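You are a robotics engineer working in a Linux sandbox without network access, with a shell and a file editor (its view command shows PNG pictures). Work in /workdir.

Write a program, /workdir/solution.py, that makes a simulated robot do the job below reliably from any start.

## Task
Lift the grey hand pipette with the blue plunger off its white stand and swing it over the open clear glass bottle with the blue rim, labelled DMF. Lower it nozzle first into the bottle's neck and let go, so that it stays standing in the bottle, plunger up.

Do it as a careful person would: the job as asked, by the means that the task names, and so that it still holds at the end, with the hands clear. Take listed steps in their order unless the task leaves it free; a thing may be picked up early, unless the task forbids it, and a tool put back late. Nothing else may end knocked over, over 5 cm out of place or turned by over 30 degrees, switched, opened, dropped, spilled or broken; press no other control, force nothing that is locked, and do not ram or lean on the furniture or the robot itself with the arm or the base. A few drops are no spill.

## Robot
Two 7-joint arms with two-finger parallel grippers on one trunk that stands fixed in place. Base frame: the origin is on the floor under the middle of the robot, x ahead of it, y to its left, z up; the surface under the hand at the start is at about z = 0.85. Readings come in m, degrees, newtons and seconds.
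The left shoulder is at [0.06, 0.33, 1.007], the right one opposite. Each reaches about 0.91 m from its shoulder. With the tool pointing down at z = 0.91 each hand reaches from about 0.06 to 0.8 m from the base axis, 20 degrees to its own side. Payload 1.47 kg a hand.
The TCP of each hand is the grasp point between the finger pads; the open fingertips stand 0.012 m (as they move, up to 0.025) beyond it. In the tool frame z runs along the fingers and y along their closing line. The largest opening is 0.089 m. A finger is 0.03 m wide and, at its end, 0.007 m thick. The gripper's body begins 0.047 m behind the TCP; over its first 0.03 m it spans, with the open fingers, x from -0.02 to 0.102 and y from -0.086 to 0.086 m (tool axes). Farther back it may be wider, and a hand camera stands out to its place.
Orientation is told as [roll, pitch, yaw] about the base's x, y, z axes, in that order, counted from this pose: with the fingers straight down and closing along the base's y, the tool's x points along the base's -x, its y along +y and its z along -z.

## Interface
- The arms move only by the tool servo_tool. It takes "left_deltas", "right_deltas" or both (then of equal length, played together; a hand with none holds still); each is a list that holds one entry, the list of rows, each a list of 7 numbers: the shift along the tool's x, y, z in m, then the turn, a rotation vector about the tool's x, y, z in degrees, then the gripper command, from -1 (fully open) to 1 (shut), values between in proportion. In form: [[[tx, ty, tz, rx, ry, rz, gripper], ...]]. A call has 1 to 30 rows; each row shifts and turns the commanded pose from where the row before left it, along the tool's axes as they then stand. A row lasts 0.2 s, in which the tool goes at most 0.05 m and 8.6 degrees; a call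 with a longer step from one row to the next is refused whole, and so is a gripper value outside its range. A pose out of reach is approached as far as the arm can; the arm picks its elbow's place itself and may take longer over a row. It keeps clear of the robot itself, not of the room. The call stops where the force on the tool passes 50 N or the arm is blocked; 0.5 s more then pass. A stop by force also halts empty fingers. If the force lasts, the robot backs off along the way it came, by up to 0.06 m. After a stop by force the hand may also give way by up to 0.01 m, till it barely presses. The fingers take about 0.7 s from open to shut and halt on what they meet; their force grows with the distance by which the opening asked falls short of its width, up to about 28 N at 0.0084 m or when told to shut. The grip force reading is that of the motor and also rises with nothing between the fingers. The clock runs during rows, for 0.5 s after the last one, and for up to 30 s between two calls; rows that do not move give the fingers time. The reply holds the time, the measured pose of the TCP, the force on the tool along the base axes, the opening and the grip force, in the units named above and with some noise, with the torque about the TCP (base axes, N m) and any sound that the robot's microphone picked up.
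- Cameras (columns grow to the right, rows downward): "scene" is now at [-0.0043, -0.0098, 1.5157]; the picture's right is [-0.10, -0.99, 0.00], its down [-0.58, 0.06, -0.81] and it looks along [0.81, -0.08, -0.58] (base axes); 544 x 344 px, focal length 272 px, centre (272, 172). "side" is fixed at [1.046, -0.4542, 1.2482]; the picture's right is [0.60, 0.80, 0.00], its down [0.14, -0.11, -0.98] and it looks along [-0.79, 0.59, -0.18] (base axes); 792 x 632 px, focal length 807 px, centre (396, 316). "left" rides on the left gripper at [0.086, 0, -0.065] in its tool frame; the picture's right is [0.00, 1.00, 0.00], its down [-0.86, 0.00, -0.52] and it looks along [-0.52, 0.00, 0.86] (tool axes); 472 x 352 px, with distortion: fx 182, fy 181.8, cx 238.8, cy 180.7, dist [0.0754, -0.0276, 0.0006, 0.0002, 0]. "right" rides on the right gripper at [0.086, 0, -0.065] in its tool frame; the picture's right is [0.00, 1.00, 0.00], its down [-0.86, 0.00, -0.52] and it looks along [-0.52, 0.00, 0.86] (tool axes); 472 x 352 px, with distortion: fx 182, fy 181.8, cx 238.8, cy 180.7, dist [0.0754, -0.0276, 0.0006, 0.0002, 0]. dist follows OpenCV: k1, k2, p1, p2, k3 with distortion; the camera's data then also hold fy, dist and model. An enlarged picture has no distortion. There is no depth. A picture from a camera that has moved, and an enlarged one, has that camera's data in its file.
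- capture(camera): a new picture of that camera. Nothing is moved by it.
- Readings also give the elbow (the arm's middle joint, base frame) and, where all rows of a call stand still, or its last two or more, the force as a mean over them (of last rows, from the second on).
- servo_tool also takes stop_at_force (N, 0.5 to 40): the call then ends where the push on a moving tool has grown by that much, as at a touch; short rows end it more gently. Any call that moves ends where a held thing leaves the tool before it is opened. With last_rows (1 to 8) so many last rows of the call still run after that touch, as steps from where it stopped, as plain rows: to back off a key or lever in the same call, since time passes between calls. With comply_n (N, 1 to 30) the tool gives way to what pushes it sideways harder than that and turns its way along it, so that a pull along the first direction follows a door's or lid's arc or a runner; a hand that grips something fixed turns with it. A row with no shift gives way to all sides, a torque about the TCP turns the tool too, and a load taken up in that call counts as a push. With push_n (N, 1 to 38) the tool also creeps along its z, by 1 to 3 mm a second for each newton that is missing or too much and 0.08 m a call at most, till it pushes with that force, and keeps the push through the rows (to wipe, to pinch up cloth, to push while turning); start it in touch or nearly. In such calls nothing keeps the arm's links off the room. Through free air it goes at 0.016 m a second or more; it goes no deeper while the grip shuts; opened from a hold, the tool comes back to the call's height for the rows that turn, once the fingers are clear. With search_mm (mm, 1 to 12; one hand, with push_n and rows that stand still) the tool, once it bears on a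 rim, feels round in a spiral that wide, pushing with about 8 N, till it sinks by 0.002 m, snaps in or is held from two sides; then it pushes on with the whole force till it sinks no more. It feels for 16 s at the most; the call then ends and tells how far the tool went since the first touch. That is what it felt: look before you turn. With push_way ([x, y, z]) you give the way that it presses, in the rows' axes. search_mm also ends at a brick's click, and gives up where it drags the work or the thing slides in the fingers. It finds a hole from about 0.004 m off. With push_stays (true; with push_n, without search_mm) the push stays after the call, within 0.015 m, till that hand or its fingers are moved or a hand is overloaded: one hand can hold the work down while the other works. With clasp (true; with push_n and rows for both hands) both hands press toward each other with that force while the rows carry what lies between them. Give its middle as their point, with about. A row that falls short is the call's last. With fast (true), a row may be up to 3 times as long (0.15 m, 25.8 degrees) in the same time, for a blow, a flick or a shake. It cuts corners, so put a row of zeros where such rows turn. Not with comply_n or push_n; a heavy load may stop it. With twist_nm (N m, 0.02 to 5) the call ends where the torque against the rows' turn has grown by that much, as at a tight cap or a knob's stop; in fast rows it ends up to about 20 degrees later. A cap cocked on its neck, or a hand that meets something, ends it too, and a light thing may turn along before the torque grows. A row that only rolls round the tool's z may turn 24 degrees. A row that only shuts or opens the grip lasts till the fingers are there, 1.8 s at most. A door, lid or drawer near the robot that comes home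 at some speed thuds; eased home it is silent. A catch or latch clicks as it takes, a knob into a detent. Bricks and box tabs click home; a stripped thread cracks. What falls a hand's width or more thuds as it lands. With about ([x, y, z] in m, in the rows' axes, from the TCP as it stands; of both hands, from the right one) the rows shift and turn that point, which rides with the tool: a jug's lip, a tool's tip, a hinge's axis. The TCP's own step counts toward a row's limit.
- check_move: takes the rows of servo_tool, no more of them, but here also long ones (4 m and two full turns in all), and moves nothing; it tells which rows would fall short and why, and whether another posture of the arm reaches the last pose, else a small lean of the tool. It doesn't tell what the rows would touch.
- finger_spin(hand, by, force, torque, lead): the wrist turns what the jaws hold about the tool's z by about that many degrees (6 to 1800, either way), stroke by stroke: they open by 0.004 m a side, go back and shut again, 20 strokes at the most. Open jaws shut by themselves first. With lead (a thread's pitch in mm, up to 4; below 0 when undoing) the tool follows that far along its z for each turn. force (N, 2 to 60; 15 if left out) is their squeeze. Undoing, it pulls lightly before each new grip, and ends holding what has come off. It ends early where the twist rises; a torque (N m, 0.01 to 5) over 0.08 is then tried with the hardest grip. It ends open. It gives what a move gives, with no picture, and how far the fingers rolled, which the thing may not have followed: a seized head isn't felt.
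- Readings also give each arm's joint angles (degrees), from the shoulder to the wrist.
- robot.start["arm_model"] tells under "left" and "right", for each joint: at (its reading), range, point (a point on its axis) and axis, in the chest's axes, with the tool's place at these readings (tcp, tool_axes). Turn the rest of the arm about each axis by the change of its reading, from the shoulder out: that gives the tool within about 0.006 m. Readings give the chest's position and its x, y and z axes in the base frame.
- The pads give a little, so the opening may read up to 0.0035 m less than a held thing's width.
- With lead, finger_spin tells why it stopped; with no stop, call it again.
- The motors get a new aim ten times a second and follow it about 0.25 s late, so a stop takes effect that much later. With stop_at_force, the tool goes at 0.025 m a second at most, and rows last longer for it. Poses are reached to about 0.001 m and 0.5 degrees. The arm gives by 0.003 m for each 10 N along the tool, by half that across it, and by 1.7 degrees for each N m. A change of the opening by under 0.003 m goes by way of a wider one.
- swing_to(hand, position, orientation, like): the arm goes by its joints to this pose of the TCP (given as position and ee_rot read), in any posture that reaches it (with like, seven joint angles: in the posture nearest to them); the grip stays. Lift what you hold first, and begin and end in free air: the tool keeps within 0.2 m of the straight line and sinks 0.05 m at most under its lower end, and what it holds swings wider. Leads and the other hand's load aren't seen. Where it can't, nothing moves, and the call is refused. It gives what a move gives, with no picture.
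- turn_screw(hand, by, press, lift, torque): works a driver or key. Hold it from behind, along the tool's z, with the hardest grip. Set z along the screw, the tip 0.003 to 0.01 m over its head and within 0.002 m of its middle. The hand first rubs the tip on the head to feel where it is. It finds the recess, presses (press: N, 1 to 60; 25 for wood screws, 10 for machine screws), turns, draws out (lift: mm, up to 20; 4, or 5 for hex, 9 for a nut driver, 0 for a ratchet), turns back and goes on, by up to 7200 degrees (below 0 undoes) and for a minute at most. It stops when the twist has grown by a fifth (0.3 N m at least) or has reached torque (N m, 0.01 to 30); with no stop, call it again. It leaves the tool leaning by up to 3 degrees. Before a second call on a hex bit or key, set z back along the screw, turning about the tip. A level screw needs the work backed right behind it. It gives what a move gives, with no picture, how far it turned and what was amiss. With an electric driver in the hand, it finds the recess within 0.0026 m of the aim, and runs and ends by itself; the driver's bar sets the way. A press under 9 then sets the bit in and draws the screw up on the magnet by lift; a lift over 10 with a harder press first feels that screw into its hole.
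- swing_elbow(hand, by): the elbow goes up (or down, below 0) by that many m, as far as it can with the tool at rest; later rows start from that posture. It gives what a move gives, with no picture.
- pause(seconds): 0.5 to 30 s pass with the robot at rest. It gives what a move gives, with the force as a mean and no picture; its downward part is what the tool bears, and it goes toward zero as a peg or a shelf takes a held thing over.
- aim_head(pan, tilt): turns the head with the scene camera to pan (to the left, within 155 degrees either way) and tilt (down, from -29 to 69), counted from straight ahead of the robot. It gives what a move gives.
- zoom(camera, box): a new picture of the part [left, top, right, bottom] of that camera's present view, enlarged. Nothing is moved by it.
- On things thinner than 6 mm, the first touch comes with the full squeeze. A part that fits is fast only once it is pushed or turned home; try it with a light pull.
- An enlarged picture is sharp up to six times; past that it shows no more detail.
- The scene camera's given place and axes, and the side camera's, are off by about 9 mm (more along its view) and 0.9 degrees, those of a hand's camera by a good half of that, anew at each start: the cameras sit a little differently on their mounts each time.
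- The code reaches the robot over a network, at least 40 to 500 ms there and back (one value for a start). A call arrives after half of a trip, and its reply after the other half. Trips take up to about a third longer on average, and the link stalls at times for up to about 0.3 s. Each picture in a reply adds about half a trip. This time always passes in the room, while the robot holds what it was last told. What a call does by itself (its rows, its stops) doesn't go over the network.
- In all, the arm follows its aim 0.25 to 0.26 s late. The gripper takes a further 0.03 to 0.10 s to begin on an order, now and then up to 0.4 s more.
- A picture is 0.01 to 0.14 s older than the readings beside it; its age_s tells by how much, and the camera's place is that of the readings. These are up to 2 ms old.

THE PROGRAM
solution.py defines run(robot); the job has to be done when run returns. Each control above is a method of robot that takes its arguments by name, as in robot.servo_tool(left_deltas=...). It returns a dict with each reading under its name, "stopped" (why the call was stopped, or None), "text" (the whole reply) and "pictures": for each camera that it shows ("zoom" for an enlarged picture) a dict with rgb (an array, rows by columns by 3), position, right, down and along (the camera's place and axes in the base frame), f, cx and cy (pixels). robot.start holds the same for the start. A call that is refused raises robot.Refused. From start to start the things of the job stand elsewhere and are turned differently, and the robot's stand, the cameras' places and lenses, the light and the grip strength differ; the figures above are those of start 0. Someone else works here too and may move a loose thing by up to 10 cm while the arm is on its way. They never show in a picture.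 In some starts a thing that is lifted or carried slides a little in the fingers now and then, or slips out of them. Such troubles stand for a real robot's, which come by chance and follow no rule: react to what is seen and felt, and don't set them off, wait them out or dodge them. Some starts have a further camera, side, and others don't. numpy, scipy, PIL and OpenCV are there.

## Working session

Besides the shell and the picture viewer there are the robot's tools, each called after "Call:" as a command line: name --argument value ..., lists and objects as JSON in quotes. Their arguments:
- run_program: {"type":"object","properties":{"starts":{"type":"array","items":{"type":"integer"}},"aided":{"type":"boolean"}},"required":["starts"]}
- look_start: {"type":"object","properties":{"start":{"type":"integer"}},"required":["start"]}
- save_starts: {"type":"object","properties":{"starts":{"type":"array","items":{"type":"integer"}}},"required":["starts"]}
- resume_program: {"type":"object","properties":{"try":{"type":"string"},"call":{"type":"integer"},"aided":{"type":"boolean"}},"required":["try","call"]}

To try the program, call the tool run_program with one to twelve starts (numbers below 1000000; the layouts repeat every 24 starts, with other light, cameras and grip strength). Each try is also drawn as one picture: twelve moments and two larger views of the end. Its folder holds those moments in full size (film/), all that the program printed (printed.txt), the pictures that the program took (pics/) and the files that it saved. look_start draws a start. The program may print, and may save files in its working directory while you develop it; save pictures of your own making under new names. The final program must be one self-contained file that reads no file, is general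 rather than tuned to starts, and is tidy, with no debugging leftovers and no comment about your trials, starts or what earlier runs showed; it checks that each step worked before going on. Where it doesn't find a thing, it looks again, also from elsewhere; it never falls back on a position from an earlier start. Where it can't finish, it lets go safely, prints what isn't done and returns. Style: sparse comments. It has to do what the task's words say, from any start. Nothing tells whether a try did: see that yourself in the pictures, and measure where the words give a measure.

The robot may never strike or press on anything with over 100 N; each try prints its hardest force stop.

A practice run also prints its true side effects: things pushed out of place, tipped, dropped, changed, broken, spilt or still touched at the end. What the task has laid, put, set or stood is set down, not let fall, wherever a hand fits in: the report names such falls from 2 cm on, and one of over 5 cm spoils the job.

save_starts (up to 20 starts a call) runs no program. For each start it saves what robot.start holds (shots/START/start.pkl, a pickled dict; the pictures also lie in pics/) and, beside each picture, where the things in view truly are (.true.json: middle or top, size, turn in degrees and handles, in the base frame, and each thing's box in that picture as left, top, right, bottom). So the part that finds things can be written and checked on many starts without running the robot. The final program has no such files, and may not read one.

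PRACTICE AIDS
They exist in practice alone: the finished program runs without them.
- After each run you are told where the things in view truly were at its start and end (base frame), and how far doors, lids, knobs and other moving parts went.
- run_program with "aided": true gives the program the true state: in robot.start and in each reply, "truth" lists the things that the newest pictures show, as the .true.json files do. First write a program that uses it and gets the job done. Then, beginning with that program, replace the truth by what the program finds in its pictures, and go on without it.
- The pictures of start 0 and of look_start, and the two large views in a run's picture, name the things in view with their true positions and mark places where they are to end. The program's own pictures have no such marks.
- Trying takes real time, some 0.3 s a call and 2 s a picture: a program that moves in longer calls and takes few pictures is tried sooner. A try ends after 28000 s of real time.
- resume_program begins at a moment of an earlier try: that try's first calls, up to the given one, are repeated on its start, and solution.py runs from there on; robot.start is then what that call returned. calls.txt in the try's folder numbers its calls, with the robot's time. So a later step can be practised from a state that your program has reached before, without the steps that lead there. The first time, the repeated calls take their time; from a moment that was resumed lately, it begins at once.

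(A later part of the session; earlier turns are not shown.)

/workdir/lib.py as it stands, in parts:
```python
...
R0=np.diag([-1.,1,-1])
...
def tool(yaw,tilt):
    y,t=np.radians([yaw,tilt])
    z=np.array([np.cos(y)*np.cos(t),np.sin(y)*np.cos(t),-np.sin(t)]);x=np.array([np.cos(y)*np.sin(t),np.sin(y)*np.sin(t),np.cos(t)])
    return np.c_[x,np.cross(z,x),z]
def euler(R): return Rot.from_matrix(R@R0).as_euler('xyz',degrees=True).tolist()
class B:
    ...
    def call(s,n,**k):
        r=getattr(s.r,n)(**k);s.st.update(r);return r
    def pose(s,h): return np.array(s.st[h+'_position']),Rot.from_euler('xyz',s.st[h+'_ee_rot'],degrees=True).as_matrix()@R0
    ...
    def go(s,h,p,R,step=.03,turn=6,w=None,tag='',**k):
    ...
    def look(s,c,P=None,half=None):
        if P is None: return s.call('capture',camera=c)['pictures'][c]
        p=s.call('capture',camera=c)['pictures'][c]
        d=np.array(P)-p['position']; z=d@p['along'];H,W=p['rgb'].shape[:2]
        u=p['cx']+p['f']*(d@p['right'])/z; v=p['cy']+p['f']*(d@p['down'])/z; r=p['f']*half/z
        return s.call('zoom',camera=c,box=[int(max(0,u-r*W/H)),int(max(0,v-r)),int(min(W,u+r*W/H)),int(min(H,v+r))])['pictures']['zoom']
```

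Call:
run_program --starts '[0,1,3,7,8,10,11,14]' --aided true

```text
start 0: the program ran to its end; ended at 48 s after 34 calls; force stops 0; side effects: none; picture: runs/006_start0/film.png
truly, at the start (base frame, m): hand pipette middle [0.5, -0.07, 0.985], turned -90.0 degrees; glass bottle middle [0.688, 0.023, 0.921], turned -115.0 degrees; pipette plunger middle [0.5, -0.07, 1.096], slid to -0.0 (shut 0.0, open 0.014); pipette stand middle [0.5, -0.07, 0.959], turned -90.0 degrees; sample pot cap middle [0.619, 0.104, 0.901], turned -90.0 degrees; glass vial middle [0.67, 0.189, 0.943], turned -77.0 degrees; glass vial middle [0.67, 0.205, 0.943], turned -64.0 degrees; used pipette tip middle [0.567, 0.193, 0.853], turned -160.0 degrees; glass vial middle [0.67, 0.221, 0.943], turned -101.0 degrees; glass vial middle [0.67, 0.237, 0.943], turned -88.0 degrees; glass vial middle [0.67, 0.253, 0.943], turned -75.0 degrees; glass vial middle [0.67, 0.27, 0.943], turned -62.0 degrees; glass vial middle [0.67, 0.286, 0.943], turned -99.0 degrees; sample pot middle [0.619, 0.104, 0.877], turned -90.0 degrees; glass vial middle [0.691, 0.237, 0.943], turned -85.0 degrees; glass vial middle [0.691, 0.253, 0.943], turned -72.0 degrees
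truly, at the end (base frame, m): hand pipette middle [0.69, 0.023, 0.946], turned -108.0 degrees; glass bottle middle [0.688, 0.023, 0.921], turned -115.0 degrees; pipette plunger middle [0.698, 0.015, 1.056], slid to -0.0 (shut 0.0, open 0.014); sample pot cap middle [0.619, 0.104, 0.901], turned -90.0 degrees; glass vial middle [0.67, 0.189, 0.943], turned -77.0 degrees; glass vial middle [0.67, 0.205, 0.943], turned -64.0 degrees; glass vial middle [0.67, 0.221, 0.943], turned -101.0 degrees; sample pot middle [0.619, 0.104, 0.877], turned -90.0 degrees; glass vial middle [0.67, 0.237, 0.943], turned -88.0 degrees; pipette stand middle [0.5, -0.07, 0.959], turned -90.0 degrees; glass vial middle [0.691, 0.237, 0.943], turned -85.0 degrees; glass vial middle [0.67, 0.253, 0.943], turned -75.0 degrees; glass vial middle [0.711, 0.237, 0.943], turned -82.0 degrees; glass vial middle [0.691, 0.253, 0.943], turned -72.0 degrees; glass vial middle [0.732, 0.237, 0.943], turned -79.0 degrees; glass vial middle [0.67, 0.27, 0.943], turned -62.0 degrees
truly, parts that move: pipette plunger slides from 0 (shut) to 14 (open) mm: -0 at the start, -0 to -0 on the way, -0 at the end; tip drawer slides from 0 (shut) to 380 (open) mm: 0 at the start, 0 to 0 on the way, 0 at the end

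start 1: the program ran to its end; ended at 43 s after 34 calls; force stops 0; side effects: none; picture: runs/006_start1/film.png
truly, at the start (base frame, m): hand pipette middle [0.5, -0.07, 0.985], turned -90.0 degrees; glass bottle middle [0.561, 0.291, 0.921], turned 88.0 degrees; pipette plunger middle [0.5, -0.07, 1.096], slid to -0.0 (shut 0.0, open 0.014); pipette stand middle [0.5, -0.07, 0.959], turned -90.0 degrees; sample pot cap middle [0.619, 0.104, 0.901], turned -90.0 degrees; sample pot middle [0.619, 0.104, 0.877], turned -90.0 degrees; used pipette tip middle [0.567, 0.193, 0.853], turned -160.0 degrees; glass vial middle [0.67, 0.189, 0.943], turned -77.0 degrees; glass vial middle [0.67, 0.205, 0.943], turned -64.0 degrees
truly, at the end (base frame, m): hand pipette middle [0.561, 0.292, 0.946], turned -93.0 degrees; glass bottle middle [0.561, 0.291, 0.921], turned 88.0 degrees; pipette plunger middle [0.576, 0.288, 1.055], slid to -0.0 (shut 0.0, open 0.014); glass vial middle [0.67, 0.286, 0.943], turned -99.0 degrees; glass vial middle [0.67, 0.318, 0.943], turned -73.0 degrees; glass vial middle [0.67, 0.27, 0.943], turned -62.0 degrees; glass vial middle [0.67, 0.334, 0.943], turned -110.0 degrees; glass vial middle [0.67, 0.253, 0.943], turned -75.0 degrees; glass vial middle [0.67, 0.237, 0.943], turned -88.0 degrees; glass vial middle [0.67, 0.221, 0.943], turned -101.0 degrees; glass vial middle [0.691, 0.302, 0.943], turned -83.0 degrees; glass vial middle [0.67, 0.205, 0.943], turned -64.0 degrees; glass vial middle [0.691, 0.318, 0.943], turned -70.0 degrees; glass vial middle [0.691, 0.334, 0.943], turned -107.0 degrees; glass vial middle [0.691, 0.253, 0.943], turned -72.0 degrees; glass vial middle [0.67, 0.189, 0.943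], turned -77.0 degrees
truly, parts that move: pipette plunger slides from 0 (shut) to 14 (open) mm: -0 at the start, -0 to -0 on the way, -0 at the end; tip drawer slides from 0 (shut) to 380 (open) mm: 0 at the start, 0 to 0 on the way, 0 at the end

start 3: the program ran to its end; ended at 41 s after 34 calls; force stops 0; side effects: none; picture: runs/006_start3/film.png
truly, at the start (base frame, m): hand pipette middle [0.5, -0.12, 0.985], turned -90.0 degrees; glass bottle middle [0.72, 0.022, 0.921], turned -29.0 degrees; pipette plunger middle [0.5, -0.12, 1.096], slid to -0.0 (shut 0.0, open 0.014); pipette stand middle [0.5, -0.12, 0.959], turned -90.0 degrees; glass vial middle [0.67, 0.155, 0.943], turned -64.0 degrees; glass vial middle [0.67, 0.171, 0.943], turned -101.0 degrees; glass vial middle [0.67, 0.139, 0.943], turned -77.0 degrees; glass vial middle [0.67, 0.187, 0.943], turned -88.0 degrees; glass vial middle [0.67, 0.203, 0.943], turned -75.0 degrees; sample pot cap middle [0.619, 0.054, 0.901], turned -90.0 degrees; used pipette tip middle [0.567, 0.143, 0.853], turned -160.0 degrees; glass vial middle [0.67, 0.22, 0.943], turned -62.0 degrees; glass vial middle [0.67, 0.236, 0.943], turned -99.0 degrees; glass vial middle [0.67, 0.252, 0.943], turned -86.0 degrees; glass vial middle [0.67, 0.268, 0.943], turned -73.0 degrees; glass vial middle [0.691, 0.187, 0.943], turned -85.0 degrees
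truly, at the end (base frame, m): hand pipette middle [0.718, 0.021, 0.946], turned -98.0 degrees; glass bottle middle [0.72, 0.022, 0.921], turned -29.0 degrees; pipette plunger middle [0.731, 0.01, 1.055], slid to -0.0 (shut 0.0, open 0.014); glass vial middle [0.67, 0.139, 0.943], turned -77.0 degrees; glass vial middle [0.67, 0.155, 0.943], turned -64.0 degrees; glass vial middle [0.67, 0.171, 0.943], turned -101.0 degrees; sample pot cap middle [0.619, 0.054, 0.901], turned -90.0 degrees; glass vial middle [0.67, 0.187, 0.943], turned -88.0 degrees; glass vial middle [0.691, 0.187, 0.943], turned -85.0 degrees; glass vial middle [0.711, 0.187, 0.943], turned -82.0 degrees; glass vial middle [0.67, 0.203, 0.943], turned -75.0 degrees; glass vial middle [0.691, 0.203, 0.943], turned -72.0 degrees; glass vial middle [0.732, 0.187, 0.943], turned -79.0 degrees; glass vial middle [0.711, 0.203, 0.943], turned -69.0 degrees; glass vial middle [0.67, 0.22, 0.943], turned -62.0 degrees; glass vial middle [0.691, 0.22, 0.943], turned -109.0 degrees
truly, parts that move: pipette plunger slides from 0 (shut) to 14 (open) mm: -0 at the start, -0 to -0 on the way, -0 at the end; tip drawer slides from 0 (shut) to 380 (open) mm: 0 at the start, 0 to 0 on the way, 0 at the end

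start 7: the program ran to its end; ended at 41 s after 34 calls; force stops 0; side effects: none; picture: runs/006_start7/film.png
truly, at the start (base frame, m): hand pipette middle [0.55, -0.17, 0.985], turned -90.0 degrees; glass bottle middle [0.605, 0.191, 0.921], turned -2.0 degrees; pipette plunger middle [0.55, -0.17, 1.096], slid to -0.0 (shut 0.0, open 0.014); pipette stand middle [0.55, -0.17, 0.959], turned -90.0 degrees
truly, at the end (base frame, m): hand pipette middle [0.607, 0.195, 0.945], turned -115.0 degrees; glass bottle middle [0.605, 0.191, 0.921], turned -2.0 degrees; pipette plunger middle [0.615, 0.177, 1.054], slid to -0.0 (shut 0.0, open 0.014); glass vial middle [0.72, 0.218, 0.943], turned -73.0 degrees; glass vial middle [0.72, 0.202, 0.943], turned -86.0 degrees; glass vial middle [0.72, 0.234, 0.943], turned -110.0 degrees; glass vial middle [0.72, 0.186, 0.943], turned -99.0 degrees; glass vial middle [0.72, 0.121, 0.943], turned -101.0 degrees; glass vial middle [0.741, 0.218, 0.943], turned -70.0 degrees; glass vial middle [0.741, 0.202, 0.943], turned -83.0 degrees; glass vial middle [0.741, 0.234, 0.943], turned -107.0 degrees; glass vial middle [0.741, 0.186, 0.943], turned -96.0 degrees; glass vial middle [0.741, 0.17, 0.943], turned -109.0 degrees; glass vial middle [0.72, 0.105, 0.943], turned -64.0 degrees; glass vial middle [0.741, 0.153, 0.943], turned -72.0 degrees; glass vial middle [0.72, 0.089, 0.943], turned -77.0 degrees
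truly, parts that move: pipette plunger slides from 0 (shut) to 14 (open) mm: -0 at the start, -0 to -0 on the way, -0 at the end; tip drawer slides from 0 (shut) to 380 (open) mm: 0 at the start, 0 to 0 on the way, 0 at the end; shaker dial turns from 0 (shut) to 140 (open) degrees: 0 at the start, 0 to 0 on the way, 0 at the end

start 8: the program ran to its end; ended at 49 s after 34 calls; force stops 0; side effects: none; picture: runs/006_start8/film.png
truly, at the start (base frame, m): hand pipette middle [0.55, -0.12, 0.985], turned -90.0 degrees; glass bottle middle [0.784, 0.007, 0.921], turned 44.0 degrees; pipette plunger middle [0.55, -0.12, 1.096], slid to -0.0 (shut 0.0, open 0.014); pipette stand middle [0.55, -0.12, 0.959], turned -90.0 degrees
truly, at the end (base frame, m): hand pipette middle [0.784, 0.007, 0.946], turned -93.0 degrees; glass bottle middle [0.784, 0.007, 0.921], turned 44.0 degrees; pipette plunger middle [0.798, 0.0, 1.055], slid to -0.0 (shut 0.0, open 0.014); glass vial middle [0.72, 0.139, 0.943], turned -77.0 degrees; glass vial middle [0.72, 0.155, 0.943], turned -64.0 degrees; glass vial middle [0.72, 0.171, 0.943], turned -101.0 degrees; sample pot cap middle [0.669, 0.054, 0.901], turned -90.0 degrees; glass vial middle [0.72, 0.187, 0.943], turned -88.0 degrees; glass vial middle [0.741, 0.187, 0.943], turned -85.0 degrees; glass vial middle [0.761, 0.187, 0.943], turned -82.0 degrees; glass vial middle [0.72, 0.203, 0.943], turned -75.0 degrees; glass vial middle [0.782, 0.187, 0.943], turned -79.0 degrees; glass vial middle [0.741, 0.203, 0.943], turned -72.0 degrees; glass vial middle [0.761, 0.203, 0.943], turned -69.0 degrees; sample pot middle [0.669, 0.054, 0.877], turned -90.0 degrees; glass vial middle [0.782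, 0.203, 0.943], turned -66.0 degrees
truly, parts that move: pipette plunger slides from 0 (shut) to 14 (open) mm: -0 at the start, -0 to -0 on the way, -0 at the end; tip drawer slides from 0 (shut) to 380 (open) mm: 0 at the start, 0 to 0 on the way, 0 at the end; shaker dial turns from 0 (shut) to 140 (open) degrees: 0 at the start, 0 to 0 on the way, 0 at the end

start 10: the program ran to its end; ended at 42 s after 34 calls; force stops 0; side effects: none; picture: runs/006_start10/film.png
truly, at the start (base frame, m): hand pipette middle [0.55, -0.12, 0.985], turned -90.0 degrees; glass bottle middle [0.748, -0.001, 0.921], turned 99.0 degrees; pipette plunger middle [0.55, -0.12, 1.096], slid to -0.0 (shut 0.0, open 0.014); pipette stand middle [0.55, -0.12, 0.959], turned -90.0 degrees; sample pot cap middle [0.669, 0.054, 0.901], turned -90.0 degrees
truly, at the end (base frame, m): hand pipette middle [0.749, -0.002, 0.946], turned -100.0 degrees; glass bottle middle [0.748, -0.001, 0.921], turned 99.0 degrees; pipette plunger middle [0.757, -0.01, 1.056], slid to -0.0 (shut 0.0, open 0.014); glass vial middle [0.72, 0.139, 0.943], turned -77.0 degrees; sample pot cap middle [0.669, 0.054, 0.901], turned -90.0 degrees; glass vial middle [0.72, 0.155, 0.943], turned -64.0 degrees; glass vial middle [0.72, 0.171, 0.943], turned -101.0 degrees; glass vial middle [0.72, 0.187, 0.943], turned -88.0 degrees; glass vial middle [0.741, 0.187, 0.943], turned -85.0 degrees; sample pot middle [0.669, 0.054, 0.877], turned -90.0 degrees; glass vial middle [0.72, 0.203, 0.943], turned -75.0 degrees; glass vial middle [0.761, 0.187, 0.943], turned -82.0 degrees; glass vial middle [0.741, 0.203, 0.943], turned -72.0 degrees; glass vial middle [0.782, 0.187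, 0.943], turned -79.0 degrees; glass vial middle [0.72, 0.22, 0.943], turned -62.0 degrees; glass vial middle [0.761, 0.203, 0.943], turned -69.0 degrees
truly, parts that move: pipette plunger slides from 0 (shut) to 14 (open) mm: -0 at the start, -0 to -0 on the way, -0 at the end; tip drawer slides from 0 (shut) to 380 (open) mm: 0 at the start, 0 to 0 on the way, 0 at the end

start 11: the program ran to its end; ended at 44 s after 34 calls; force stops 0; side effects: none; picture: runs/006_start11/film.png
truly, at the start (base frame, m): hand pipette middle [0.5, -0.17, 0.985], turned -90.0 degrees; glass bottle middle [0.836, 0.031, 0.921], turned 136.0 degrees; pipette plunger middle [0.5, -0.17, 1.096], slid to -0.0 (shut 0.0, open 0.014); pipette stand middle [0.5, -0.17, 0.959], turned -90.0 degrees; glass vial middle [0.67, 0.137, 0.943], turned -88.0 degrees; glass vial middle [0.67, 0.154, 0.943], turned -75.0 degrees; glass vial middle [0.67, 0.121, 0.943], turned -101.0 degrees; glass vial middle [0.67, 0.17, 0.943], turned -62.0 degrees; glass vial middle [0.67, 0.105, 0.943], turned -64.0 degrees; glass vial middle [0.67, 0.186, 0.943], turned -99.0 degrees; glass vial middle [0.67, 0.089, 0.943], turned -77.0 degrees; used pipette tip middle [0.567, 0.093, 0.853], turned -160.0 degrees; glass vial middle [0.67, 0.202, 0.943], turned -86.0 degrees; glass vial middle [0.67, 0.218, 0.943], turned -73.0 degrees; sample pot cap middle [0.619, 0.004, 0.901], turned -90.0 degrees; glass vial middle [0.67, 0.235, 0.943], turned -110.0 degrees
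truly, at the end (base frame, m): hand pipette middle [0.834, 0.027, 0.945], turned -95.0 degrees; glass bottle middle [0.836, 0.031, 0.921], turned 136.0 degrees; pipette plunger middle [0.851, 0.041, 1.054], slid to -0.0 (shut 0.0, open 0.014); glass vial middle [0.732, 0.137, 0.943], turned -79.0 degrees; glass vial middle [0.711, 0.137, 0.943], turned -82.0 degrees; glass vial middle [0.67, 0.089, 0.943], turned -77.0 degrees; glass vial middle [0.67, 0.105, 0.943], turned -64.0 degrees; glass vial middle [0.732, 0.154, 0.943], turned -66.0 degrees; glass vial middle [0.691, 0.137, 0.943], turned -85.0 degrees; glass vial middle [0.711, 0.154, 0.943], turned -69.0 degrees; glass vial middle [0.67, 0.121, 0.943], turned -101.0 degrees; glass vial middle [0.732, 0.17, 0.943], turned -103.0 degrees; glass vial middle [0.691, 0.154, 0.943], turned -72.0 degrees; glass vial middle [0.67, 0.137, 0.943], turned -88.0 degrees; glass vial middle [0.711, 0.17, 0.943], turned -106.0 degrees; glass vial middle [0.67, 0.154, 0.943], turned -75.0 degrees
truly, parts that move: pipette plunger slides from 0 (shut) to 14 (open) mm: -0 at the start, -0 to -0 on the way, -0 at the end; tip drawer slides from 0 (shut) to 380 (open) mm: 0 at the start, 0 to 0 on the way, 0 at the end; shaker dial turns from 0 (shut) to 140 (open) degrees: 0 at the start, 0 to 0 on the way, 0 at the end

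start 14: the program ran to its end; ended at 46 s after 34 calls; force stops 0; side effects: none; picture: runs/006_start14/film.png
truly, at the start (base frame, m): hand pipette middle [0.5, -0.07, 0.985], turned -90.0 degrees; glass bottle middle [0.733, 0.035, 0.921], turned 77.0 degrees; pipette plunger middle [0.5, -0.07, 1.096], slid to -0.0 (shut 0.0, open 0.014); pipette stand middle [0.5, -0.07, 0.959], turned -90.0 degrees; sample pot cap middle [0.619, 0.104, 0.901], turned -90.0 degrees; glass vial middle [0.67, 0.189, 0.943], turned -77.0 degrees; glass vial middle [0.67, 0.205, 0.943], turned -64.0 degrees; used pipette tip middle [0.567, 0.193, 0.853], turned -160.0 degrees; glass vial middle [0.67, 0.221, 0.943], turned -101.0 degrees; glass vial middle [0.67, 0.237, 0.943], turned -88.0 degrees; sample pot middle [0.619, 0.104, 0.877], turned -90.0 degrees; glass vial middle [0.67, 0.253, 0.943], turned -75.0 degrees; glass vial middle [0.67, 0.27, 0.943], turned -62.0 degrees; glass vial middle [0.67, 0.286, 0.943], turned -99.0 degrees; glass vial middle [0.691, 0.237, 0.943], turned -85.0 degrees; glass vial middle [0.691, 0.253, 0.943], turned -72.0 degrees
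truly, at the end (base frame, m): hand pipette middle [0.729, 0.04, 0.944], turned -89.0 degrees; glass bottle middle [0.733, 0.035, 0.921], turned 77.0 degrees; pipette plunger middle [0.751, 0.024, 1.051], slid to -0.0 (shut 0.0, open 0.014); glass vial middle [0.67, 0.189, 0.943], turned -77.0 degrees; glass vial middle [0.67, 0.205, 0.943], turned -64.0 degrees; sample pot cap middle [0.619, 0.104, 0.901], turned -90.0 degrees; glass vial middle [0.67, 0.221, 0.943], turned -101.0 degrees; glass vial middle [0.67, 0.237, 0.943], turned -88.0 degrees; glass vial middle [0.691, 0.237, 0.943], turned -85.0 degrees; glass vial middle [0.711, 0.237, 0.943], turned -82.0 degrees; glass vial middle [0.67, 0.253, 0.943], turned -75.0 degrees; sample pot middle [0.619, 0.104, 0.877], turned -90.0 degrees; glass vial middle [0.732, 0.237, 0.943], turned -79.0 degrees; glass vial middle [0.691, 0.253, 0.943], turned -72.0 degrees; glass vial middle [0.711, 0.253, 0.943], turned -69.0 degrees; glass vial middle [0.732, 0.253, 0.943], turned -66.0 degrees
truly, parts that move: pipette plunger slides from 0 (shut) to 14 (open) mm: -0 at the start, -0 to -0 on the way, -0 at the end; tip drawer slides from 0 (shut) to 380 (open) mm: 0 at the start, 0 to 0 on the way, 0 at the end
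```

```bash
cd /workdir; for s in 0 1 3 7 8 10 11 14; do echo -n "$s: "; awk '/^(grip|lift|out|up|near|over2|half|down)/' runs/006_start$s/log.txt | head -8 | sed -E 's/^(\w+) ih (\[[^]]*\]).* w ([0-9.]+) ([0-9.]+) .*\] ([0-9]+) bot.*/\1\2 \5 \4;/' | tr -s ' ' | tr '\n' ' '; echo; done
```

```text
0: grip[-39. 0. 22.] 180 27.7; lift[-40. 0. 23.] 180 27.6; out[-39. -0. 23.] 179 28.4; up[-39. 0. 23.] 180 27.5; near[-39. 0. 23.] 180 27.9; over2[-40. 0. 22.] 180 27.7; half[-40. -0. 22.] 180 27.7; down[-40. 1. 23.] 180 28.0; 
1: grip[-37. 0. 22.] 180 26.6; lift[-39. -0. 22.] 180 26.6; out[-38. 0. 22.] 179 27.3; up[-38. -0. 23.] 180 26.7; near[-37. -0. 23.] 180 27.2; over2[-38. -0. 23.] 180 26.8; half[-38. 0. 23.] 179 27.2; down[-38. -1. 23.] 180 26.7; 
3: grip[-41. 0. 22.] 180 28.1; lift[-41. 0. 22.] 180 28.1; out[-41. -0. 22.] 180 28.3; up[-40. 0. 22.] 180 28.2; near[-41. -0. 22.] 180 28.2; over2[-41. -0. 22.] 180 27.5; half[-41. -0. 22.] 180 28.1; down[-41. -0. 22.] 180 28.2; 
7: grip[-39. 0. 22.] 180 28.2; lift[-40. -0. 22.] 180 27.2; out[-39. 0. 22.] 180 27.7; up[-40. -0. 22.] 180 27.6; near[-42. -0. 23.] 180 28.1; over2[-42. 0. 23.] 180 27.5; half[-42. -0. 22.] 180 28.3; down[-42. 0. 23.] 180 28.0; 
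8: grip[-38. 1. 24.] 180 25.3; lift[-38. 0. 24.] 180 24.6; out[-38. 0. 23.] 180 25.0; up[-38. 1. 23.] 180 24.7; near[-39. 0. 24.] 180 25.0; over2[-38. 0. 24.] 179 24.9; half[-38. 0. 23.] 180 25.0; down[-38. -0. 23.] 180 24.7; 
10: grip[-37. -0. 22.] 180 26.9; lift[-37. -0. 21.] 180 27.0; out[-37. 0. 22.] 180 26.8; up[-37. 1. 22.] 180 27.1; near[-37. 0. 22.] 180 26.6; over2[-37. -0. 21.] 180 27.1; half[-37. -0. 22.] 180 26.4; down[-37. -0. 21.] 180 27.1; 
11: grip[-40. -0. 23.] 180 27.3; lift[-40. -0. 23.] 180 28.4; out[-39. -0. 24.] 179 27.7; up[-39. -1. 23.] 180 27.8; near[-44. -0. 24.] 180 27.9; over2[-45. -0. 24.] 180 28.3; half[-43. -0. 24.] 180 28.2; down[-44. -0. 24.] 180 28.0; 
14: grip[-39. 0. 23.] 180 28.2; lift[-39. -0. 23.] 180 27.5; out[-39. -0. 23.] 180 28.1; up[-39. -1. 23.] 180 28.5; near[-41. 0. 23.] 180 28.2; over2[-42. 0. 24.] 180 27.7; half[-42. 0. 24.] 180 28.0; down[-42. 0. 24.] 180 27.9; 
```

```bash
cd /workdir; cat > e3.py <<'E'
def run(robot):
    b=B(robot);T={t['name']:t for t in robot.start['truth']};D=[]
    def tr(n):
        for t in b.st.get('truth',[]): T[t['name']]=t
        return np.array(T[n]['centre'])
    mount={}
    for h in('left','right'):
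        p,R=b.pose(h);c=robot.start['pictures'][h]
        mount[h]=(R.T@(c['position']-p),R.T@np.c_[c['right'],c['down'],c['along']],c)
    def shot(tag,c,P=None,half=None,box=None):
        if c=='scene': k=head;pos=k['position'];A=np.c_[k['right'],k['down'],k['along']]
        else: p,R=b.pose(c);pos=p+R@mount[c][0];A=R@mount[c][1];k=mount[c][2]
        H,W=k['rgb'].shape[:2]
        if box is None:
            d=A.T@(np.array(P)-pos);u=k['cx']+k['f']*d[0]/d[2];v=k['cy']+k['f']*d[1]/d[2];r=min(H/2,k['f']*half/d[2])
            u=np.clip(u,r*W/H,W-r*W/H);v=np.clip(v,r,H-r);box=[int(u-r*W/H),int(v-r),int(u+r*W/H),int(v+r)]
        try: pic=b.call('zoom',camera=c,box=box)['pictures']['zoom']
        except robot.Refused as e: print(tag,box,e);return
        D.append(dict(tag=tag,cam=c,pic=pic,pose=None if c=='scene' else b.pose(c),w=b.st.get(c+'_grip_width'),P=tr('hand pipette'),B=tr('glass bottle')))
    b.go('right',[.28,-.45,1.28],R0,step=.05,w=.005)
    b.go('left',[.28,.45,1.28],R0,step=.05,w=.005)
    b.call('aim_head',pan=0,tilt=38);head=b.look('scene')
    P=tr('hand pipette');Bo=tr('glass bottle');P[2]=1.08;Bo[2]=.993
    for c in('scene','left','right'):
        shot('tile',c,[.65,0,1.0],.22)
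    shot('tile','scene',[.65,.35,1.0],.22);shot('tile','scene',[.65,-.35,1.0],.22)
    shot('P','scene',P,.07);shot('B','scene',Bo,.07)
    h='left';R=tool(-18,20)
    b.g[h]=-1
    b.call('swing_to',hand=h,position=[.42,.1,1.25],orientation=euler(tool(-15,30)),like=[55,0,10,130,75,-50,-50])
    G=np.array([P[0],P[1],1.024])-R[:,2]*.014
    b.go(h,G+[-.11,.035,.17],R,w=.089);shot('wide',h,box=[0,0,472,352]);shot('fing',h,box=[110,170,370,340]);shot('P',h,P,.05);shot('B',h,Bo,.06);shot('S',h,[P[0],P[1],.92],.14)
    b.go(h,G+[-.10,.03,.05],R,w=.045);shot('fing',h,box=[150,170,330,305]);shot('P',h,P,.04);shot('S',h,[P[0],P[1],.92],.14)
    b.go(h,G+[-.05,.016,0],R);shot('P',h,P,.04)
    pickle.dump(D,open('data.pkl','wb'))
E
cat lib.py e3.py > solution.py
```

```text
(no output)
```

Call:
run_program --starts '[24,26,27,28,37,39,41,47,49,56]' --aided true

```text
start 24: the program ran to its end; ended at 21 s after 24 calls; force stops 0; side effects: none; picture: runs/007_start24/film.png
truly, at the start (base frame, m): hand pipette middle [0.5, -0.07, 0.985], turned -90.0 degrees; glass bottle middle [0.688, 0.023, 0.921], turned -115.0 degrees; pipette plunger middle [0.5, -0.07, 1.096], slid to -0.0 (shut 0.0, open 0.014); pipette stand middle [0.5, -0.07, 0.959], turned -90.0 degrees
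truly, at the end (base frame, m): hand pipette middle [0.5, -0.07, 0.985], turned -90.0 degrees; glass bottle middle [0.688, 0.023, 0.921], turned -115.0 degrees; pipette plunger middle [0.5, -0.07, 1.096], slid to -0.0 (shut 0.0, open 0.014); pipette stand middle [0.5, -0.07, 0.959], turned -90.0 degrees; sample pot cap middle [0.619, 0.104, 0.901], turned -90.0 degrees; sample pot middle [0.619, 0.104, 0.877], turned -90.0 degrees; used pipette tip middle [0.567, 0.193, 0.853], turned -160.0 degrees; glass vial middle [0.67, 0.189, 0.943], turned -77.0 degrees; glass vial middle [0.67, 0.205, 0.943], turned -64.0 degrees; tip drawer middle [0.475, -0.25, 0.716], slid to 0.0 (shut 0.0, open 0.38); tube cap middle [0.65, -0.366, 0.964], turned 175.0 degrees; sample tube middle [0.65, -0.366, 0.91], turned 175.0 degrees; tube cap middle [0.65, -0.408, 0.964], turned 175.0 degrees; vial rack middle [0.701, 0.265, 0.93], turned -90.0 degrees; bottle cap middle [0.825, 0.038, 0.862], turned -90.0 degrees; sample tube middle [0.65, -0.408, 0.91], turned 175.0 degrees
truly, parts that move: pipette plunger slides from 0 (shut) to 14 (open) mm: -0 at the start, -0 to -0 on the way, -0 at the end; tip drawer slides from 0 (shut) to 380 (open) mm: 0 at the start, 0 to 0 on the way, 0 at the end

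start 26: the program ran to its end; ended at 19 s after 24 calls; force stops 0; side effects: none; picture: runs/007_start26/film.png
truly, at the start (base frame, m): hand pipette middle [0.5, -0.17, 0.985], turned -90.0 degrees; glass bottle middle [0.846, 0.124, 0.921], turned -38.0 degrees; pipette plunger middle [0.5, -0.17, 1.096], slid to -0.0 (shut 0.0, open 0.014); pipette stand middle [0.5, -0.17, 0.959], turned -90.0 degrees; glass vial middle [0.67, 0.154, 0.943], turned -75.0 degrees; glass vial middle [0.67, 0.137, 0.943], turned -88.0 degrees; glass vial middle [0.67, 0.17, 0.943], turned -62.0 degrees; glass vial middle [0.67, 0.121, 0.943], turned -101.0 degrees; glass vial middle [0.67, 0.186, 0.943], turned -99.0 degrees; glass vial middle [0.67, 0.105, 0.943], turned -64.0 degrees; glass vial middle [0.67, 0.202, 0.943], turned -86.0 degrees; glass vial middle [0.67, 0.089, 0.943], turned -77.0 degrees; sample pot cap middle [0.619, 0.004, 0.901], turned -90.0 degrees; glass vial middle [0.691, 0.154, 0.943], turned -72.0 degrees; used pipette tip middle [0.567, 0.093, 0.853], turned -160.0 degrees; glass vial middle [0.691, 0.137, 0.943], turned -85.0 degrees
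truly, at the end (base frame, m): hand pipette middle [0.5, -0.17, 0.985], turned -90.0 degrees; glass bottle middle [0.846, 0.124, 0.921], turned -38.0 degrees; pipette plunger middle [0.5, -0.17, 1.096], slid to -0.0 (shut 0.0, open 0.014); pipette stand middle [0.5, -0.17, 0.959], turned -90.0 degrees; sample pot cap middle [0.619, 0.004, 0.901], turned -90.0 degrees; sample pot middle [0.619, 0.004, 0.877], turned -90.0 degrees; used pipette tip middle [0.567, 0.093, 0.853], turned -160.0 degrees; glass vial middle [0.67, 0.089, 0.943], turned -77.0 degrees; glass vial middle [0.67, 0.105, 0.943], turned -64.0 degrees; glass vial middle [0.67, 0.121, 0.943], turned -101.0 degrees; tip drawer middle [0.475, -0.35, 0.716], slid to 0.0 (shut 0.0, open 0.38); glass vial middle [0.67, 0.137, 0.943], turned -88.0 degrees; tube cap middle [0.65, -0.466, 0.964], turned 175.0 degrees; glass vial middle [0.67, 0.154, 0.943], turned -75.0 degrees; glass vial middle [0.691, 0.137, 0.943], turned -85.0 degrees; sample tube middle [0.65, -0.466, 0.91], turned 175.0 degrees
truly, parts that move: pipette plunger slides from 0 (shut) to 14 (open) mm: -0 at the start, -0 to -0 on the way, -0 at the end; tip drawer slides from 0 (shut) to 380 (open) mm: 0 at the start, 0 to 0 on the way, 0 at the end

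start 27: the program ran to its end; ended at 19 s after 24 calls; force stops 0; side effects: none; picture: runs/007_start27/film.png
truly, at the start (base frame, m): hand pipette middle [0.5, -0.12, 0.985], turned -90.0 degrees; glass bottle middle [0.72, 0.022, 0.921], turned -29.0 degrees; pipette plunger middle [0.5, -0.12, 1.096], slid to -0.0 (shut 0.0, open 0.014); pipette stand middle [0.5, -0.12, 0.959], turned -90.0 degrees; glass vial middle [0.67, 0.139, 0.943], turned -77.0 degrees; glass vial middle [0.67, 0.155, 0.943], turned -64.0 degrees; glass vial middle [0.67, 0.171, 0.943], turned -101.0 degrees; glass vial middle [0.67, 0.187, 0.943], turned -88.0 degrees; sample pot cap middle [0.619, 0.054, 0.901], turned -90.0 degrees; glass vial middle [0.67, 0.203, 0.943], turned -75.0 degrees; glass vial middle [0.67, 0.22, 0.943], turned -62.0 degrees; glass vial middle [0.67, 0.236, 0.943], turned -99.0 degrees; used pipette tip middle [0.567, 0.143, 0.853], turned -160.0 degrees; glass vial middle [0.67, 0.252, 0.943], turned -86.0 degrees; glass vial middle [0.691, 0.187, 0.943], turned -85.0 degrees; glass vial middle [0.67, 0.268, 0.943], turned -73.0 degrees
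truly, at the end (base frame, m): hand pipette middle [0.5, -0.12, 0.985], turned -90.0 degrees; glass bottle middle [0.72, 0.022, 0.921], turned -29.0 degrees; pipette plunger middle [0.5, -0.12, 1.096], slid to -0.0 (shut 0.0, open 0.014); pipette stand middle [0.5, -0.12, 0.959], turned -90.0 degrees; sample pot cap middle [0.619, 0.054, 0.901], turned -90.0 degrees; sample pot middle [0.619, 0.054, 0.877], turned -90.0 degrees; used pipette tip middle [0.567, 0.143, 0.853], turned -160.0 degrees; glass vial middle [0.67, 0.139, 0.943], turned -77.0 degrees; glass vial middle [0.67, 0.155, 0.943], turned -64.0 degrees; glass vial middle [0.67, 0.171, 0.943], turned -101.0 degrees; tip drawer middle [0.475, -0.3, 0.716], slid to 0.0 (shut 0.0, open 0.38); glass vial middle [0.67, 0.187, 0.943], turned -88.0 degrees; tube cap middle [0.65, -0.416, 0.964], turned 175.0 degrees; glass vial middle [0.67, 0.203, 0.943], turned -75.0 degrees; glass vial middle [0.691, 0.187, 0.943], turned -85.0 degrees; sample tube middle [0.65, -0.416, 0.91], turned 175.0 degrees
truly, parts that move: pipette plunger slides from 0 (shut) to 14 (open) mm: -0 at the start, -0 to -0 on the way, -0 at the end; tip drawer slides from 0 (shut) to 380 (open) mm: 0 at the start, 0 to 0 on the way, 0 at the end

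start 28: the program ran to its end; ended at 18 s after 24 calls; force stops 0; side effects: none; picture: runs/007_start28/film.png
truly, at the start (base frame, m): hand pipette middle [0.55, -0.12, 0.985], turned -90.0 degrees; glass bottle middle [0.659, -0.132, 0.921], turned -2.0 degrees; pipette plunger middle [0.55, -0.12, 1.096], slid to -0.0 (shut 0.0, open 0.014); pipette stand middle [0.55, -0.12, 0.959], turned -90.0 degrees
truly, at the end (base frame, m): hand pipette middle [0.55, -0.12, 0.985], turned -90.0 degrees; glass bottle middle [0.659, -0.132, 0.921], turned -2.0 degrees; pipette plunger middle [0.55, -0.12, 1.096], slid to -0.0 (shut 0.0, open 0.014); pipette stand middle [0.55, -0.12, 0.959], turned -90.0 degrees; sample pot cap middle [0.669, 0.054, 0.901], turned -90.0 degrees; sample pot middle [0.669, 0.054, 0.877], turned -90.0 degrees; used pipette tip middle [0.617, 0.143, 0.853], turned -160.0 degrees; tip drawer middle [0.525, -0.3, 0.716], slid to 0.0 (shut 0.0, open 0.38); tube cap middle [0.7, -0.416, 0.964], turned 175.0 degrees; sample tube middle [0.7, -0.416, 0.91], turned 175.0 degrees; tube cap middle [0.7, -0.458, 0.964], turned 175.0 degrees; vial rack middle [0.751, 0.215, 0.93], turned -90.0 degrees; bottle cap middle [0.875, -0.012, 0.862], turned -90.0 degrees; sample tube middle [0.7, -0.458, 0.91], turned 175.0 degrees
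truly, parts that move: pipette plunger slides from 0 (shut) to 14 (open) mm: -0 at the start, -0 to -0 on the way, -0 at the end; tip drawer slides from 0 (shut) to 380 (open) mm: 0 at the start, 0 to 0 on the way, 0 at the end

start 37: the program ran to its end; ended at 23 s after 24 calls; force stops 0; side effects: none; picture: runs/007_start37/film.png
truly, at the start (base frame, m): hand pipette middle [0.55, -0.12, 0.985], turned -90.0 degrees; glass bottle middle [0.677, -0.113, 0.921], turned 145.0 degrees; pipette plunger middle [0.55, -0.12, 1.096], slid to -0.0 (shut 0.0, open 0.014); pipette stand middle [0.55, -0.12, 0.959], turned -90.0 degrees
truly, at the end (base frame, m): hand pipette middle [0.55, -0.12, 0.985], turned -90.0 degrees; glass bottle middle [0.677, -0.113, 0.921], turned 145.0 degrees; pipette plunger middle [0.55, -0.12, 1.096], slid to -0.0 (shut 0.0, open 0.014); pipette stand middle [0.55, -0.12, 0.959], turned -90.0 degrees; sample pot cap middle [0.669, 0.054, 0.901], turned -90.0 degrees; sample pot middle [0.669, 0.054, 0.877], turned -90.0 degrees; used pipette tip middle [0.617, 0.143, 0.853], turned -160.0 degrees; tip drawer middle [0.525, -0.3, 0.716], slid to 0.0 (shut 0.0, open 0.38); tube cap middle [0.7, -0.416, 0.964], turned 175.0 degrees; sample tube middle [0.7, -0.416, 0.91], turned 175.0 degrees; tube cap middle [0.7, -0.458, 0.964], turned 175.0 degrees; vial rack middle [0.751, 0.215, 0.93], turned -90.0 degrees; bottle cap middle [0.875, -0.012, 0.862], turned -90.0 degrees; sample tube middle [0.7, -0.458, 0.91], turned 175.0 degrees
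truly, parts that move: pipette plunger slides from 0 (shut) to 14 (open) mm: -0 at the start, -0 to -0 on the way, -0 at the end; tip drawer slides from 0 (shut) to 380 (open) mm: 0 at the start, 0 to 0 on the way, 0 at the end

start 39: the program ran to its end; ended at 22 s after 24 calls; force stops 0; side effects: none; picture: runs/007_start39/film.png
truly, at the start (base frame, m): hand pipette middle [0.5, -0.17, 0.985], turned -90.0 degrees; glass bottle middle [0.722, -0.049, 0.921], turned 130.0 degrees; pipette plunger middle [0.5, -0.17, 1.096], slid to -0.0 (shut 0.0, open 0.014); pipette stand middle [0.5, -0.17, 0.959], turned -90.0 degrees; glass vial middle [0.67, 0.089, 0.943], turned -77.0 degrees; glass vial middle [0.67, 0.105, 0.943], turned -64.0 degrees; glass vial middle [0.67, 0.121, 0.943], turned -101.0 degrees; sample pot cap middle [0.619, 0.004, 0.901], turned -90.0 degrees; glass vial middle [0.67, 0.137, 0.943], turned -88.0 degrees; glass vial middle [0.67, 0.153, 0.943], turned -75.0 degrees; glass vial middle [0.67, 0.17, 0.943], turned -62.0 degrees; glass vial middle [0.67, 0.186, 0.943], turned -99.0 degrees; used pipette tip middle [0.567, 0.093, 0.853], turned -160.0 degrees; glass vial middle [0.67, 0.202, 0.943], turned -86.0 degrees; glass vial middle [0.691, 0.137, 0.943], turned -85.0 degrees; glass vial middle [0.691, 0.153, 0.943], turned -72.0 degrees
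truly, at the end (base frame, m): hand pipette middle [0.5, -0.17, 0.985], turned -90.0 degrees; glass bottle middle [0.722, -0.049, 0.921], turned 130.0 degrees; pipette plunger middle [0.5, -0.17, 1.096], slid to -0.0 (shut 0.0, open 0.014); pipette stand middle [0.5, -0.17, 0.959], turned -90.0 degrees; sample pot cap middle [0.619, 0.004, 0.901], turned -90.0 degrees; sample pot middle [0.619, 0.004, 0.877], turned -90.0 degrees; used pipette tip middle [0.567, 0.093, 0.853], turned -160.0 degrees; glass vial middle [0.67, 0.089, 0.943], turned -77.0 degrees; glass vial middle [0.67, 0.105, 0.943], turned -64.0 degrees; glass vial middle [0.67, 0.121, 0.943], turned -101.0 degrees; tip drawer middle [0.475, -0.35, 0.716], slid to 0.0 (shut 0.0, open 0.38); glass vial middle [0.67, 0.137, 0.943], turned -88.0 degrees; tube cap middle [0.65, -0.466, 0.964], turned 175.0 degrees; glass vial middle [0.67, 0.153, 0.943], turned -75.0 degrees; glass vial middle [0.691, 0.137, 0.943], turned -85.0 degrees; sample tube middle [0.65, -0.466, 0.91], turned 175.0 degrees
truly, parts that move: pipette plunger slides from 0 (shut) to 14 (open) mm: -0 at the start, -0 to -0 on the way, -0 at the end; tip drawer slides from 0 (shut) to 380 (open) mm: 0 at the start, 0 to 0 on the way, 0 at the end

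start 41: the program ran to its end; ended at 22 s after 24 calls; force stops 0; side effects: none; picture: runs/007_start41/film.png
truly, at the start (base frame, m): hand pipette middle [0.5, -0.12, 0.985], turned -90.0 degrees; glass bottle middle [0.677, -0.138, 0.921], turned 161.0 degrees; pipette plunger middle [0.5, -0.12, 1.096], slid to -0.0 (shut 0.0, open 0.014); pipette stand middle [0.5, -0.12, 0.959], turned -90.0 degrees; sample pot cap middle [0.619, 0.054, 0.901], turned -90.0 degrees; used pipette tip middle [0.567, 0.143, 0.853], turned -160.0 degrees; sample pot middle [0.619, 0.054, 0.877], turned -90.0 degrees; vial rack middle [0.701, 0.215, 0.93], turned -90.0 degrees
truly, at the end (base frame, m): hand pipette middle [0.5, -0.12, 0.985], turned -90.0 degrees; glass bottle middle [0.677, -0.138, 0.921], turned 161.0 degrees; pipette plunger middle [0.5, -0.12, 1.096], slid to -0.0 (shut 0.0, open 0.014); pipette stand middle [0.5, -0.12, 0.959], turned -90.0 degrees; sample pot cap middle [0.619, 0.054, 0.901], turned -90.0 degrees; sample pot middle [0.619, 0.054, 0.877], turned -90.0 degrees; used pipette tip middle [0.567, 0.143, 0.853], turned -160.0 degrees; tip drawer middle [0.475, -0.3, 0.716], slid to 0.0 (shut 0.0, open 0.38); tube cap middle [0.65, -0.416, 0.964], turned 175.0 degrees; sample tube middle [0.65, -0.416, 0.91], turned 175.0 degrees; tube cap middle [0.65, -0.458, 0.964], turned 175.0 degrees; vial rack middle [0.701, 0.215, 0.93], turned -90.0 degrees; bottle cap middle [0.825, -0.012, 0.862], turned -90.0 degrees; sample tube middle [0.65, -0.458, 0.91], turned 175.0 degrees
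truly, parts that move: pipette plunger slides from 0 (shut) to 14 (open) mm: -0 at the start, -0 to -0 on the way, -0 at the end; tip drawer slides from 0 (shut) to 380 (open) mm: 0 at the start, 0 to 0 on the way, 0 at the end

start 47: the program ran to its end; ended at 18 s after 24 calls; force stops 0; side effects: none; picture: runs/007_start47/film.png
truly, at the start (base frame, m): hand pipette middle [0.5, -0.12, 0.985], turned -90.0 degrees; glass bottle middle [0.804, 0.227, 0.921], turned -19.0 degrees; pipette plunger middle [0.5, -0.12, 1.096], slid to -0.0 (shut 0.0, open 0.014); pipette stand middle [0.5, -0.12, 0.959], turned -90.0 degrees; glass vial middle [0.67, 0.22, 0.943], turned -62.0 degrees; glass vial middle [0.67, 0.203, 0.943], turned -75.0 degrees; glass vial middle [0.67, 0.236, 0.943], turned -99.0 degrees; glass vial middle [0.67, 0.187, 0.943], turned -88.0 degrees; glass vial middle [0.67, 0.252, 0.943], turned -86.0 degrees; glass vial middle [0.67, 0.171, 0.943], turned -101.0 degrees; glass vial middle [0.67, 0.268, 0.943], turned -73.0 degrees; glass vial middle [0.67, 0.155, 0.943], turned -64.0 degrees; used pipette tip middle [0.567, 0.143, 0.853], turned -160.0 degrees; glass vial middle [0.67, 0.284, 0.943], turned -110.0 degrees; glass vial middle [0.67, 0.139, 0.943], turned -77.0 degrees
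truly, at the end (base frame, m): hand pipette middle [0.5, -0.12, 0.985], turned -90.0 degrees; glass bottle middle [0.804, 0.227, 0.921], turned -19.0 degrees; pipette plunger middle [0.5, -0.12, 1.096], slid to -0.0 (shut 0.0, open 0.014); pipette stand middle [0.5, -0.12, 0.959], turned -90.0 degrees; sample pot cap middle [0.619, 0.054, 0.901], turned -90.0 degrees; sample pot middle [0.619, 0.054, 0.877], turned -90.0 degrees; used pipette tip middle [0.567, 0.143, 0.853], turned -160.0 degrees; glass vial middle [0.67, 0.139, 0.943], turned -77.0 degrees; glass vial middle [0.67, 0.155, 0.943], turned -64.0 degrees; glass vial middle [0.67, 0.171, 0.943], turned -101.0 degrees; tip drawer middle [0.475, -0.3, 0.716], slid to 0.0 (shut 0.0, open 0.38); glass vial middle [0.67, 0.187, 0.943], turned -88.0 degrees; tube cap middle [0.65, -0.416, 0.964], turned 175.0 degrees; glass vial middle [0.67, 0.203, 0.943], turned -75.0 degrees; glass vial middle [0.691, 0.187, 0.943], turned -85.0 degrees; sample tube middle [0.65, -0.416, 0.91], turned 175.0 degrees
truly, parts that move: pipette plunger slides from 0 (shut) to 14 (open) mm: -0 at the start, -0 to -0 on the way, -0 at the end; tip drawer slides from 0 (shut) to 380 (open) mm: 0 at the start, 0 to 0 on the way, 0 at the end

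start 49: the program ran to its end; ended at 19 s after 24 calls; force stops 0; side effects: none; picture: runs/007_start49/film.png
truly, at the start (base frame, m): hand pipette middle [0.5, -0.07, 0.985], turned -90.0 degrees; glass bottle middle [0.561, 0.291, 0.921], turned 88.0 degrees; pipette plunger middle [0.5, -0.07, 1.096], slid to -0.0 (shut 0.0, open 0.014); pipette stand middle [0.5, -0.07, 0.959], turned -90.0 degrees; sample pot cap middle [0.619, 0.104, 0.901], turned -90.0 degrees
truly, at the end (base frame, m): hand pipette middle [0.5, -0.07, 0.985], turned -90.0 degrees; glass bottle middle [0.561, 0.291, 0.921], turned 88.0 degrees; pipette plunger middle [0.5, -0.07, 1.096], slid to -0.0 (shut 0.0, open 0.014); pipette stand middle [0.5, -0.07, 0.959], turned -90.0 degrees; sample pot cap middle [0.619, 0.104, 0.901], turned -90.0 degrees; sample pot middle [0.619, 0.104, 0.877], turned -90.0 degrees; used pipette tip middle [0.567, 0.193, 0.853], turned -160.0 degrees; glass vial middle [0.67, 0.189, 0.943], turned -77.0 degrees; glass vial middle [0.67, 0.205, 0.943], turned -64.0 degrees; glass vial middle [0.67, 0.221, 0.943], turned -101.0 degrees; tip drawer middle [0.475, -0.25, 0.716], slid to 0.0 (shut 0.0, open 0.38); glass vial middle [0.67, 0.237, 0.943], turned -88.0 degrees; tube cap middle [0.65, -0.366, 0.964], turned 175.0 degrees; glass vial middle [0.67, 0.253, 0.943], turned -75.0 degrees; glass vial middle [0.691, 0.237, 0.943], turned -85.0 degrees; sample tube middle [0.65, -0.366, 0.91], turned 175.0 degrees
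truly, parts that move: pipette plunger slides from 0 (shut) to 14 (open) mm: -0 at the start, -0 to -0 on the way, -0 at the end; tip drawer slides from 0 (shut) to 380 (open) mm: 0 at the start, 0 to 0 on the way, 0 at the end

start 56: the program ran to its end; ended at 20 s after 24 calls; force stops 0; side effects: none; picture: runs/007_start56/film.png
truly, at the start (base frame, m): hand pipette middle [0.55, -0.12, 0.985], turned -90.0 degrees; glass bottle middle [0.784, 0.007, 0.921], turned 44.0 degrees; pipette plunger middle [0.55, -0.12, 1.096], slid to -0.0 (shut 0.0, open 0.014); pipette stand middle [0.55, -0.12, 0.959], turned -90.0 degrees
truly, at the end (base frame, m): hand pipette middle [0.55, -0.12, 0.985], turned -90.0 degrees; glass bottle middle [0.784, 0.007, 0.921], turned 44.0 degrees; pipette plunger middle [0.55, -0.12, 1.096], slid to -0.0 (shut 0.0, open 0.014); pipette stand middle [0.55, -0.12, 0.959], turned -90.0 degrees; sample pot cap middle [0.669, 0.054, 0.901], turned -90.0 degrees; sample pot middle [0.669, 0.054, 0.877], turned -90.0 degrees; used pipette tip middle [0.617, 0.143, 0.853], turned -160.0 degrees; glass vial middle [0.72, 0.139, 0.943], turned -77.0 degrees; glass vial middle [0.72, 0.155, 0.943], turned -64.0 degrees; glass vial middle [0.72, 0.171, 0.943], turned -101.0 degrees; tip drawer middle [0.525, -0.3, 0.716], slid to 0.0 (shut 0.0, open 0.38); glass vial middle [0.72, 0.187, 0.943], turned -88.0 degrees; tube cap middle [0.7, -0.416, 0.964], turned 175.0 degrees; glass vial middle [0.72, 0.203, 0.943], turned -75.0 degrees; glass vial middle [0.741, 0.187, 0.943], turned -85.0 degrees; sample tube middle [0.7, -0.416, 0.91], turned 175.0 degrees
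truly, parts that move: pipette plunger slides from 0 (shut) to 14 (open) mm: -0 at the start, -0 to -0 on the way, -0 at the end; tip drawer slides from 0 (shut) to 380 (open) mm: 0 at the start, 0 to 0 on the way, 0 at the end
```

```bash
cd /workdir; cat > dat.py <<'E'
import pickle,glob,numpy as np
from PIL import Image,ImageDraw
def load(pat='runs/007_*'):
    return {f.split('start')[1].split('/')[0]:pickle.load(open(f,'rb')) for f in sorted(glob.glob(pat+'/data.pkl'))}
def mont(ims,cols,w,out='pics/m.png',labels=None):
    ims=[Image.fromarray(np.ascontiguousarray(i)).convert('RGB') for i in ims]
    ims=[i.resize((w,int(i.height*w/i.width)),Image.LANCZOS) for i in ims]
    h=max(i.height for i in ims);m=Image.new('RGB',(cols*w,h*((len(ims)+cols-1)//cols)))
    for k,i in enumerate(ims):
        if labels: ImageDraw.Draw(i).text((3,3),str(labels[k]),fill=(255,0,0))
        m.paste(i,((k%cols)*w,(k//cols)*h))
    m.save(out)
E
python3 -c "
from dat import *
D=load()
d=D['28'];mont([x['pic']['rgb'] for x in d],4,390,labels=[(i,x['tag'],x['cam']) for i,x in enumerate(d)])
"
```

```text
(no output)
```

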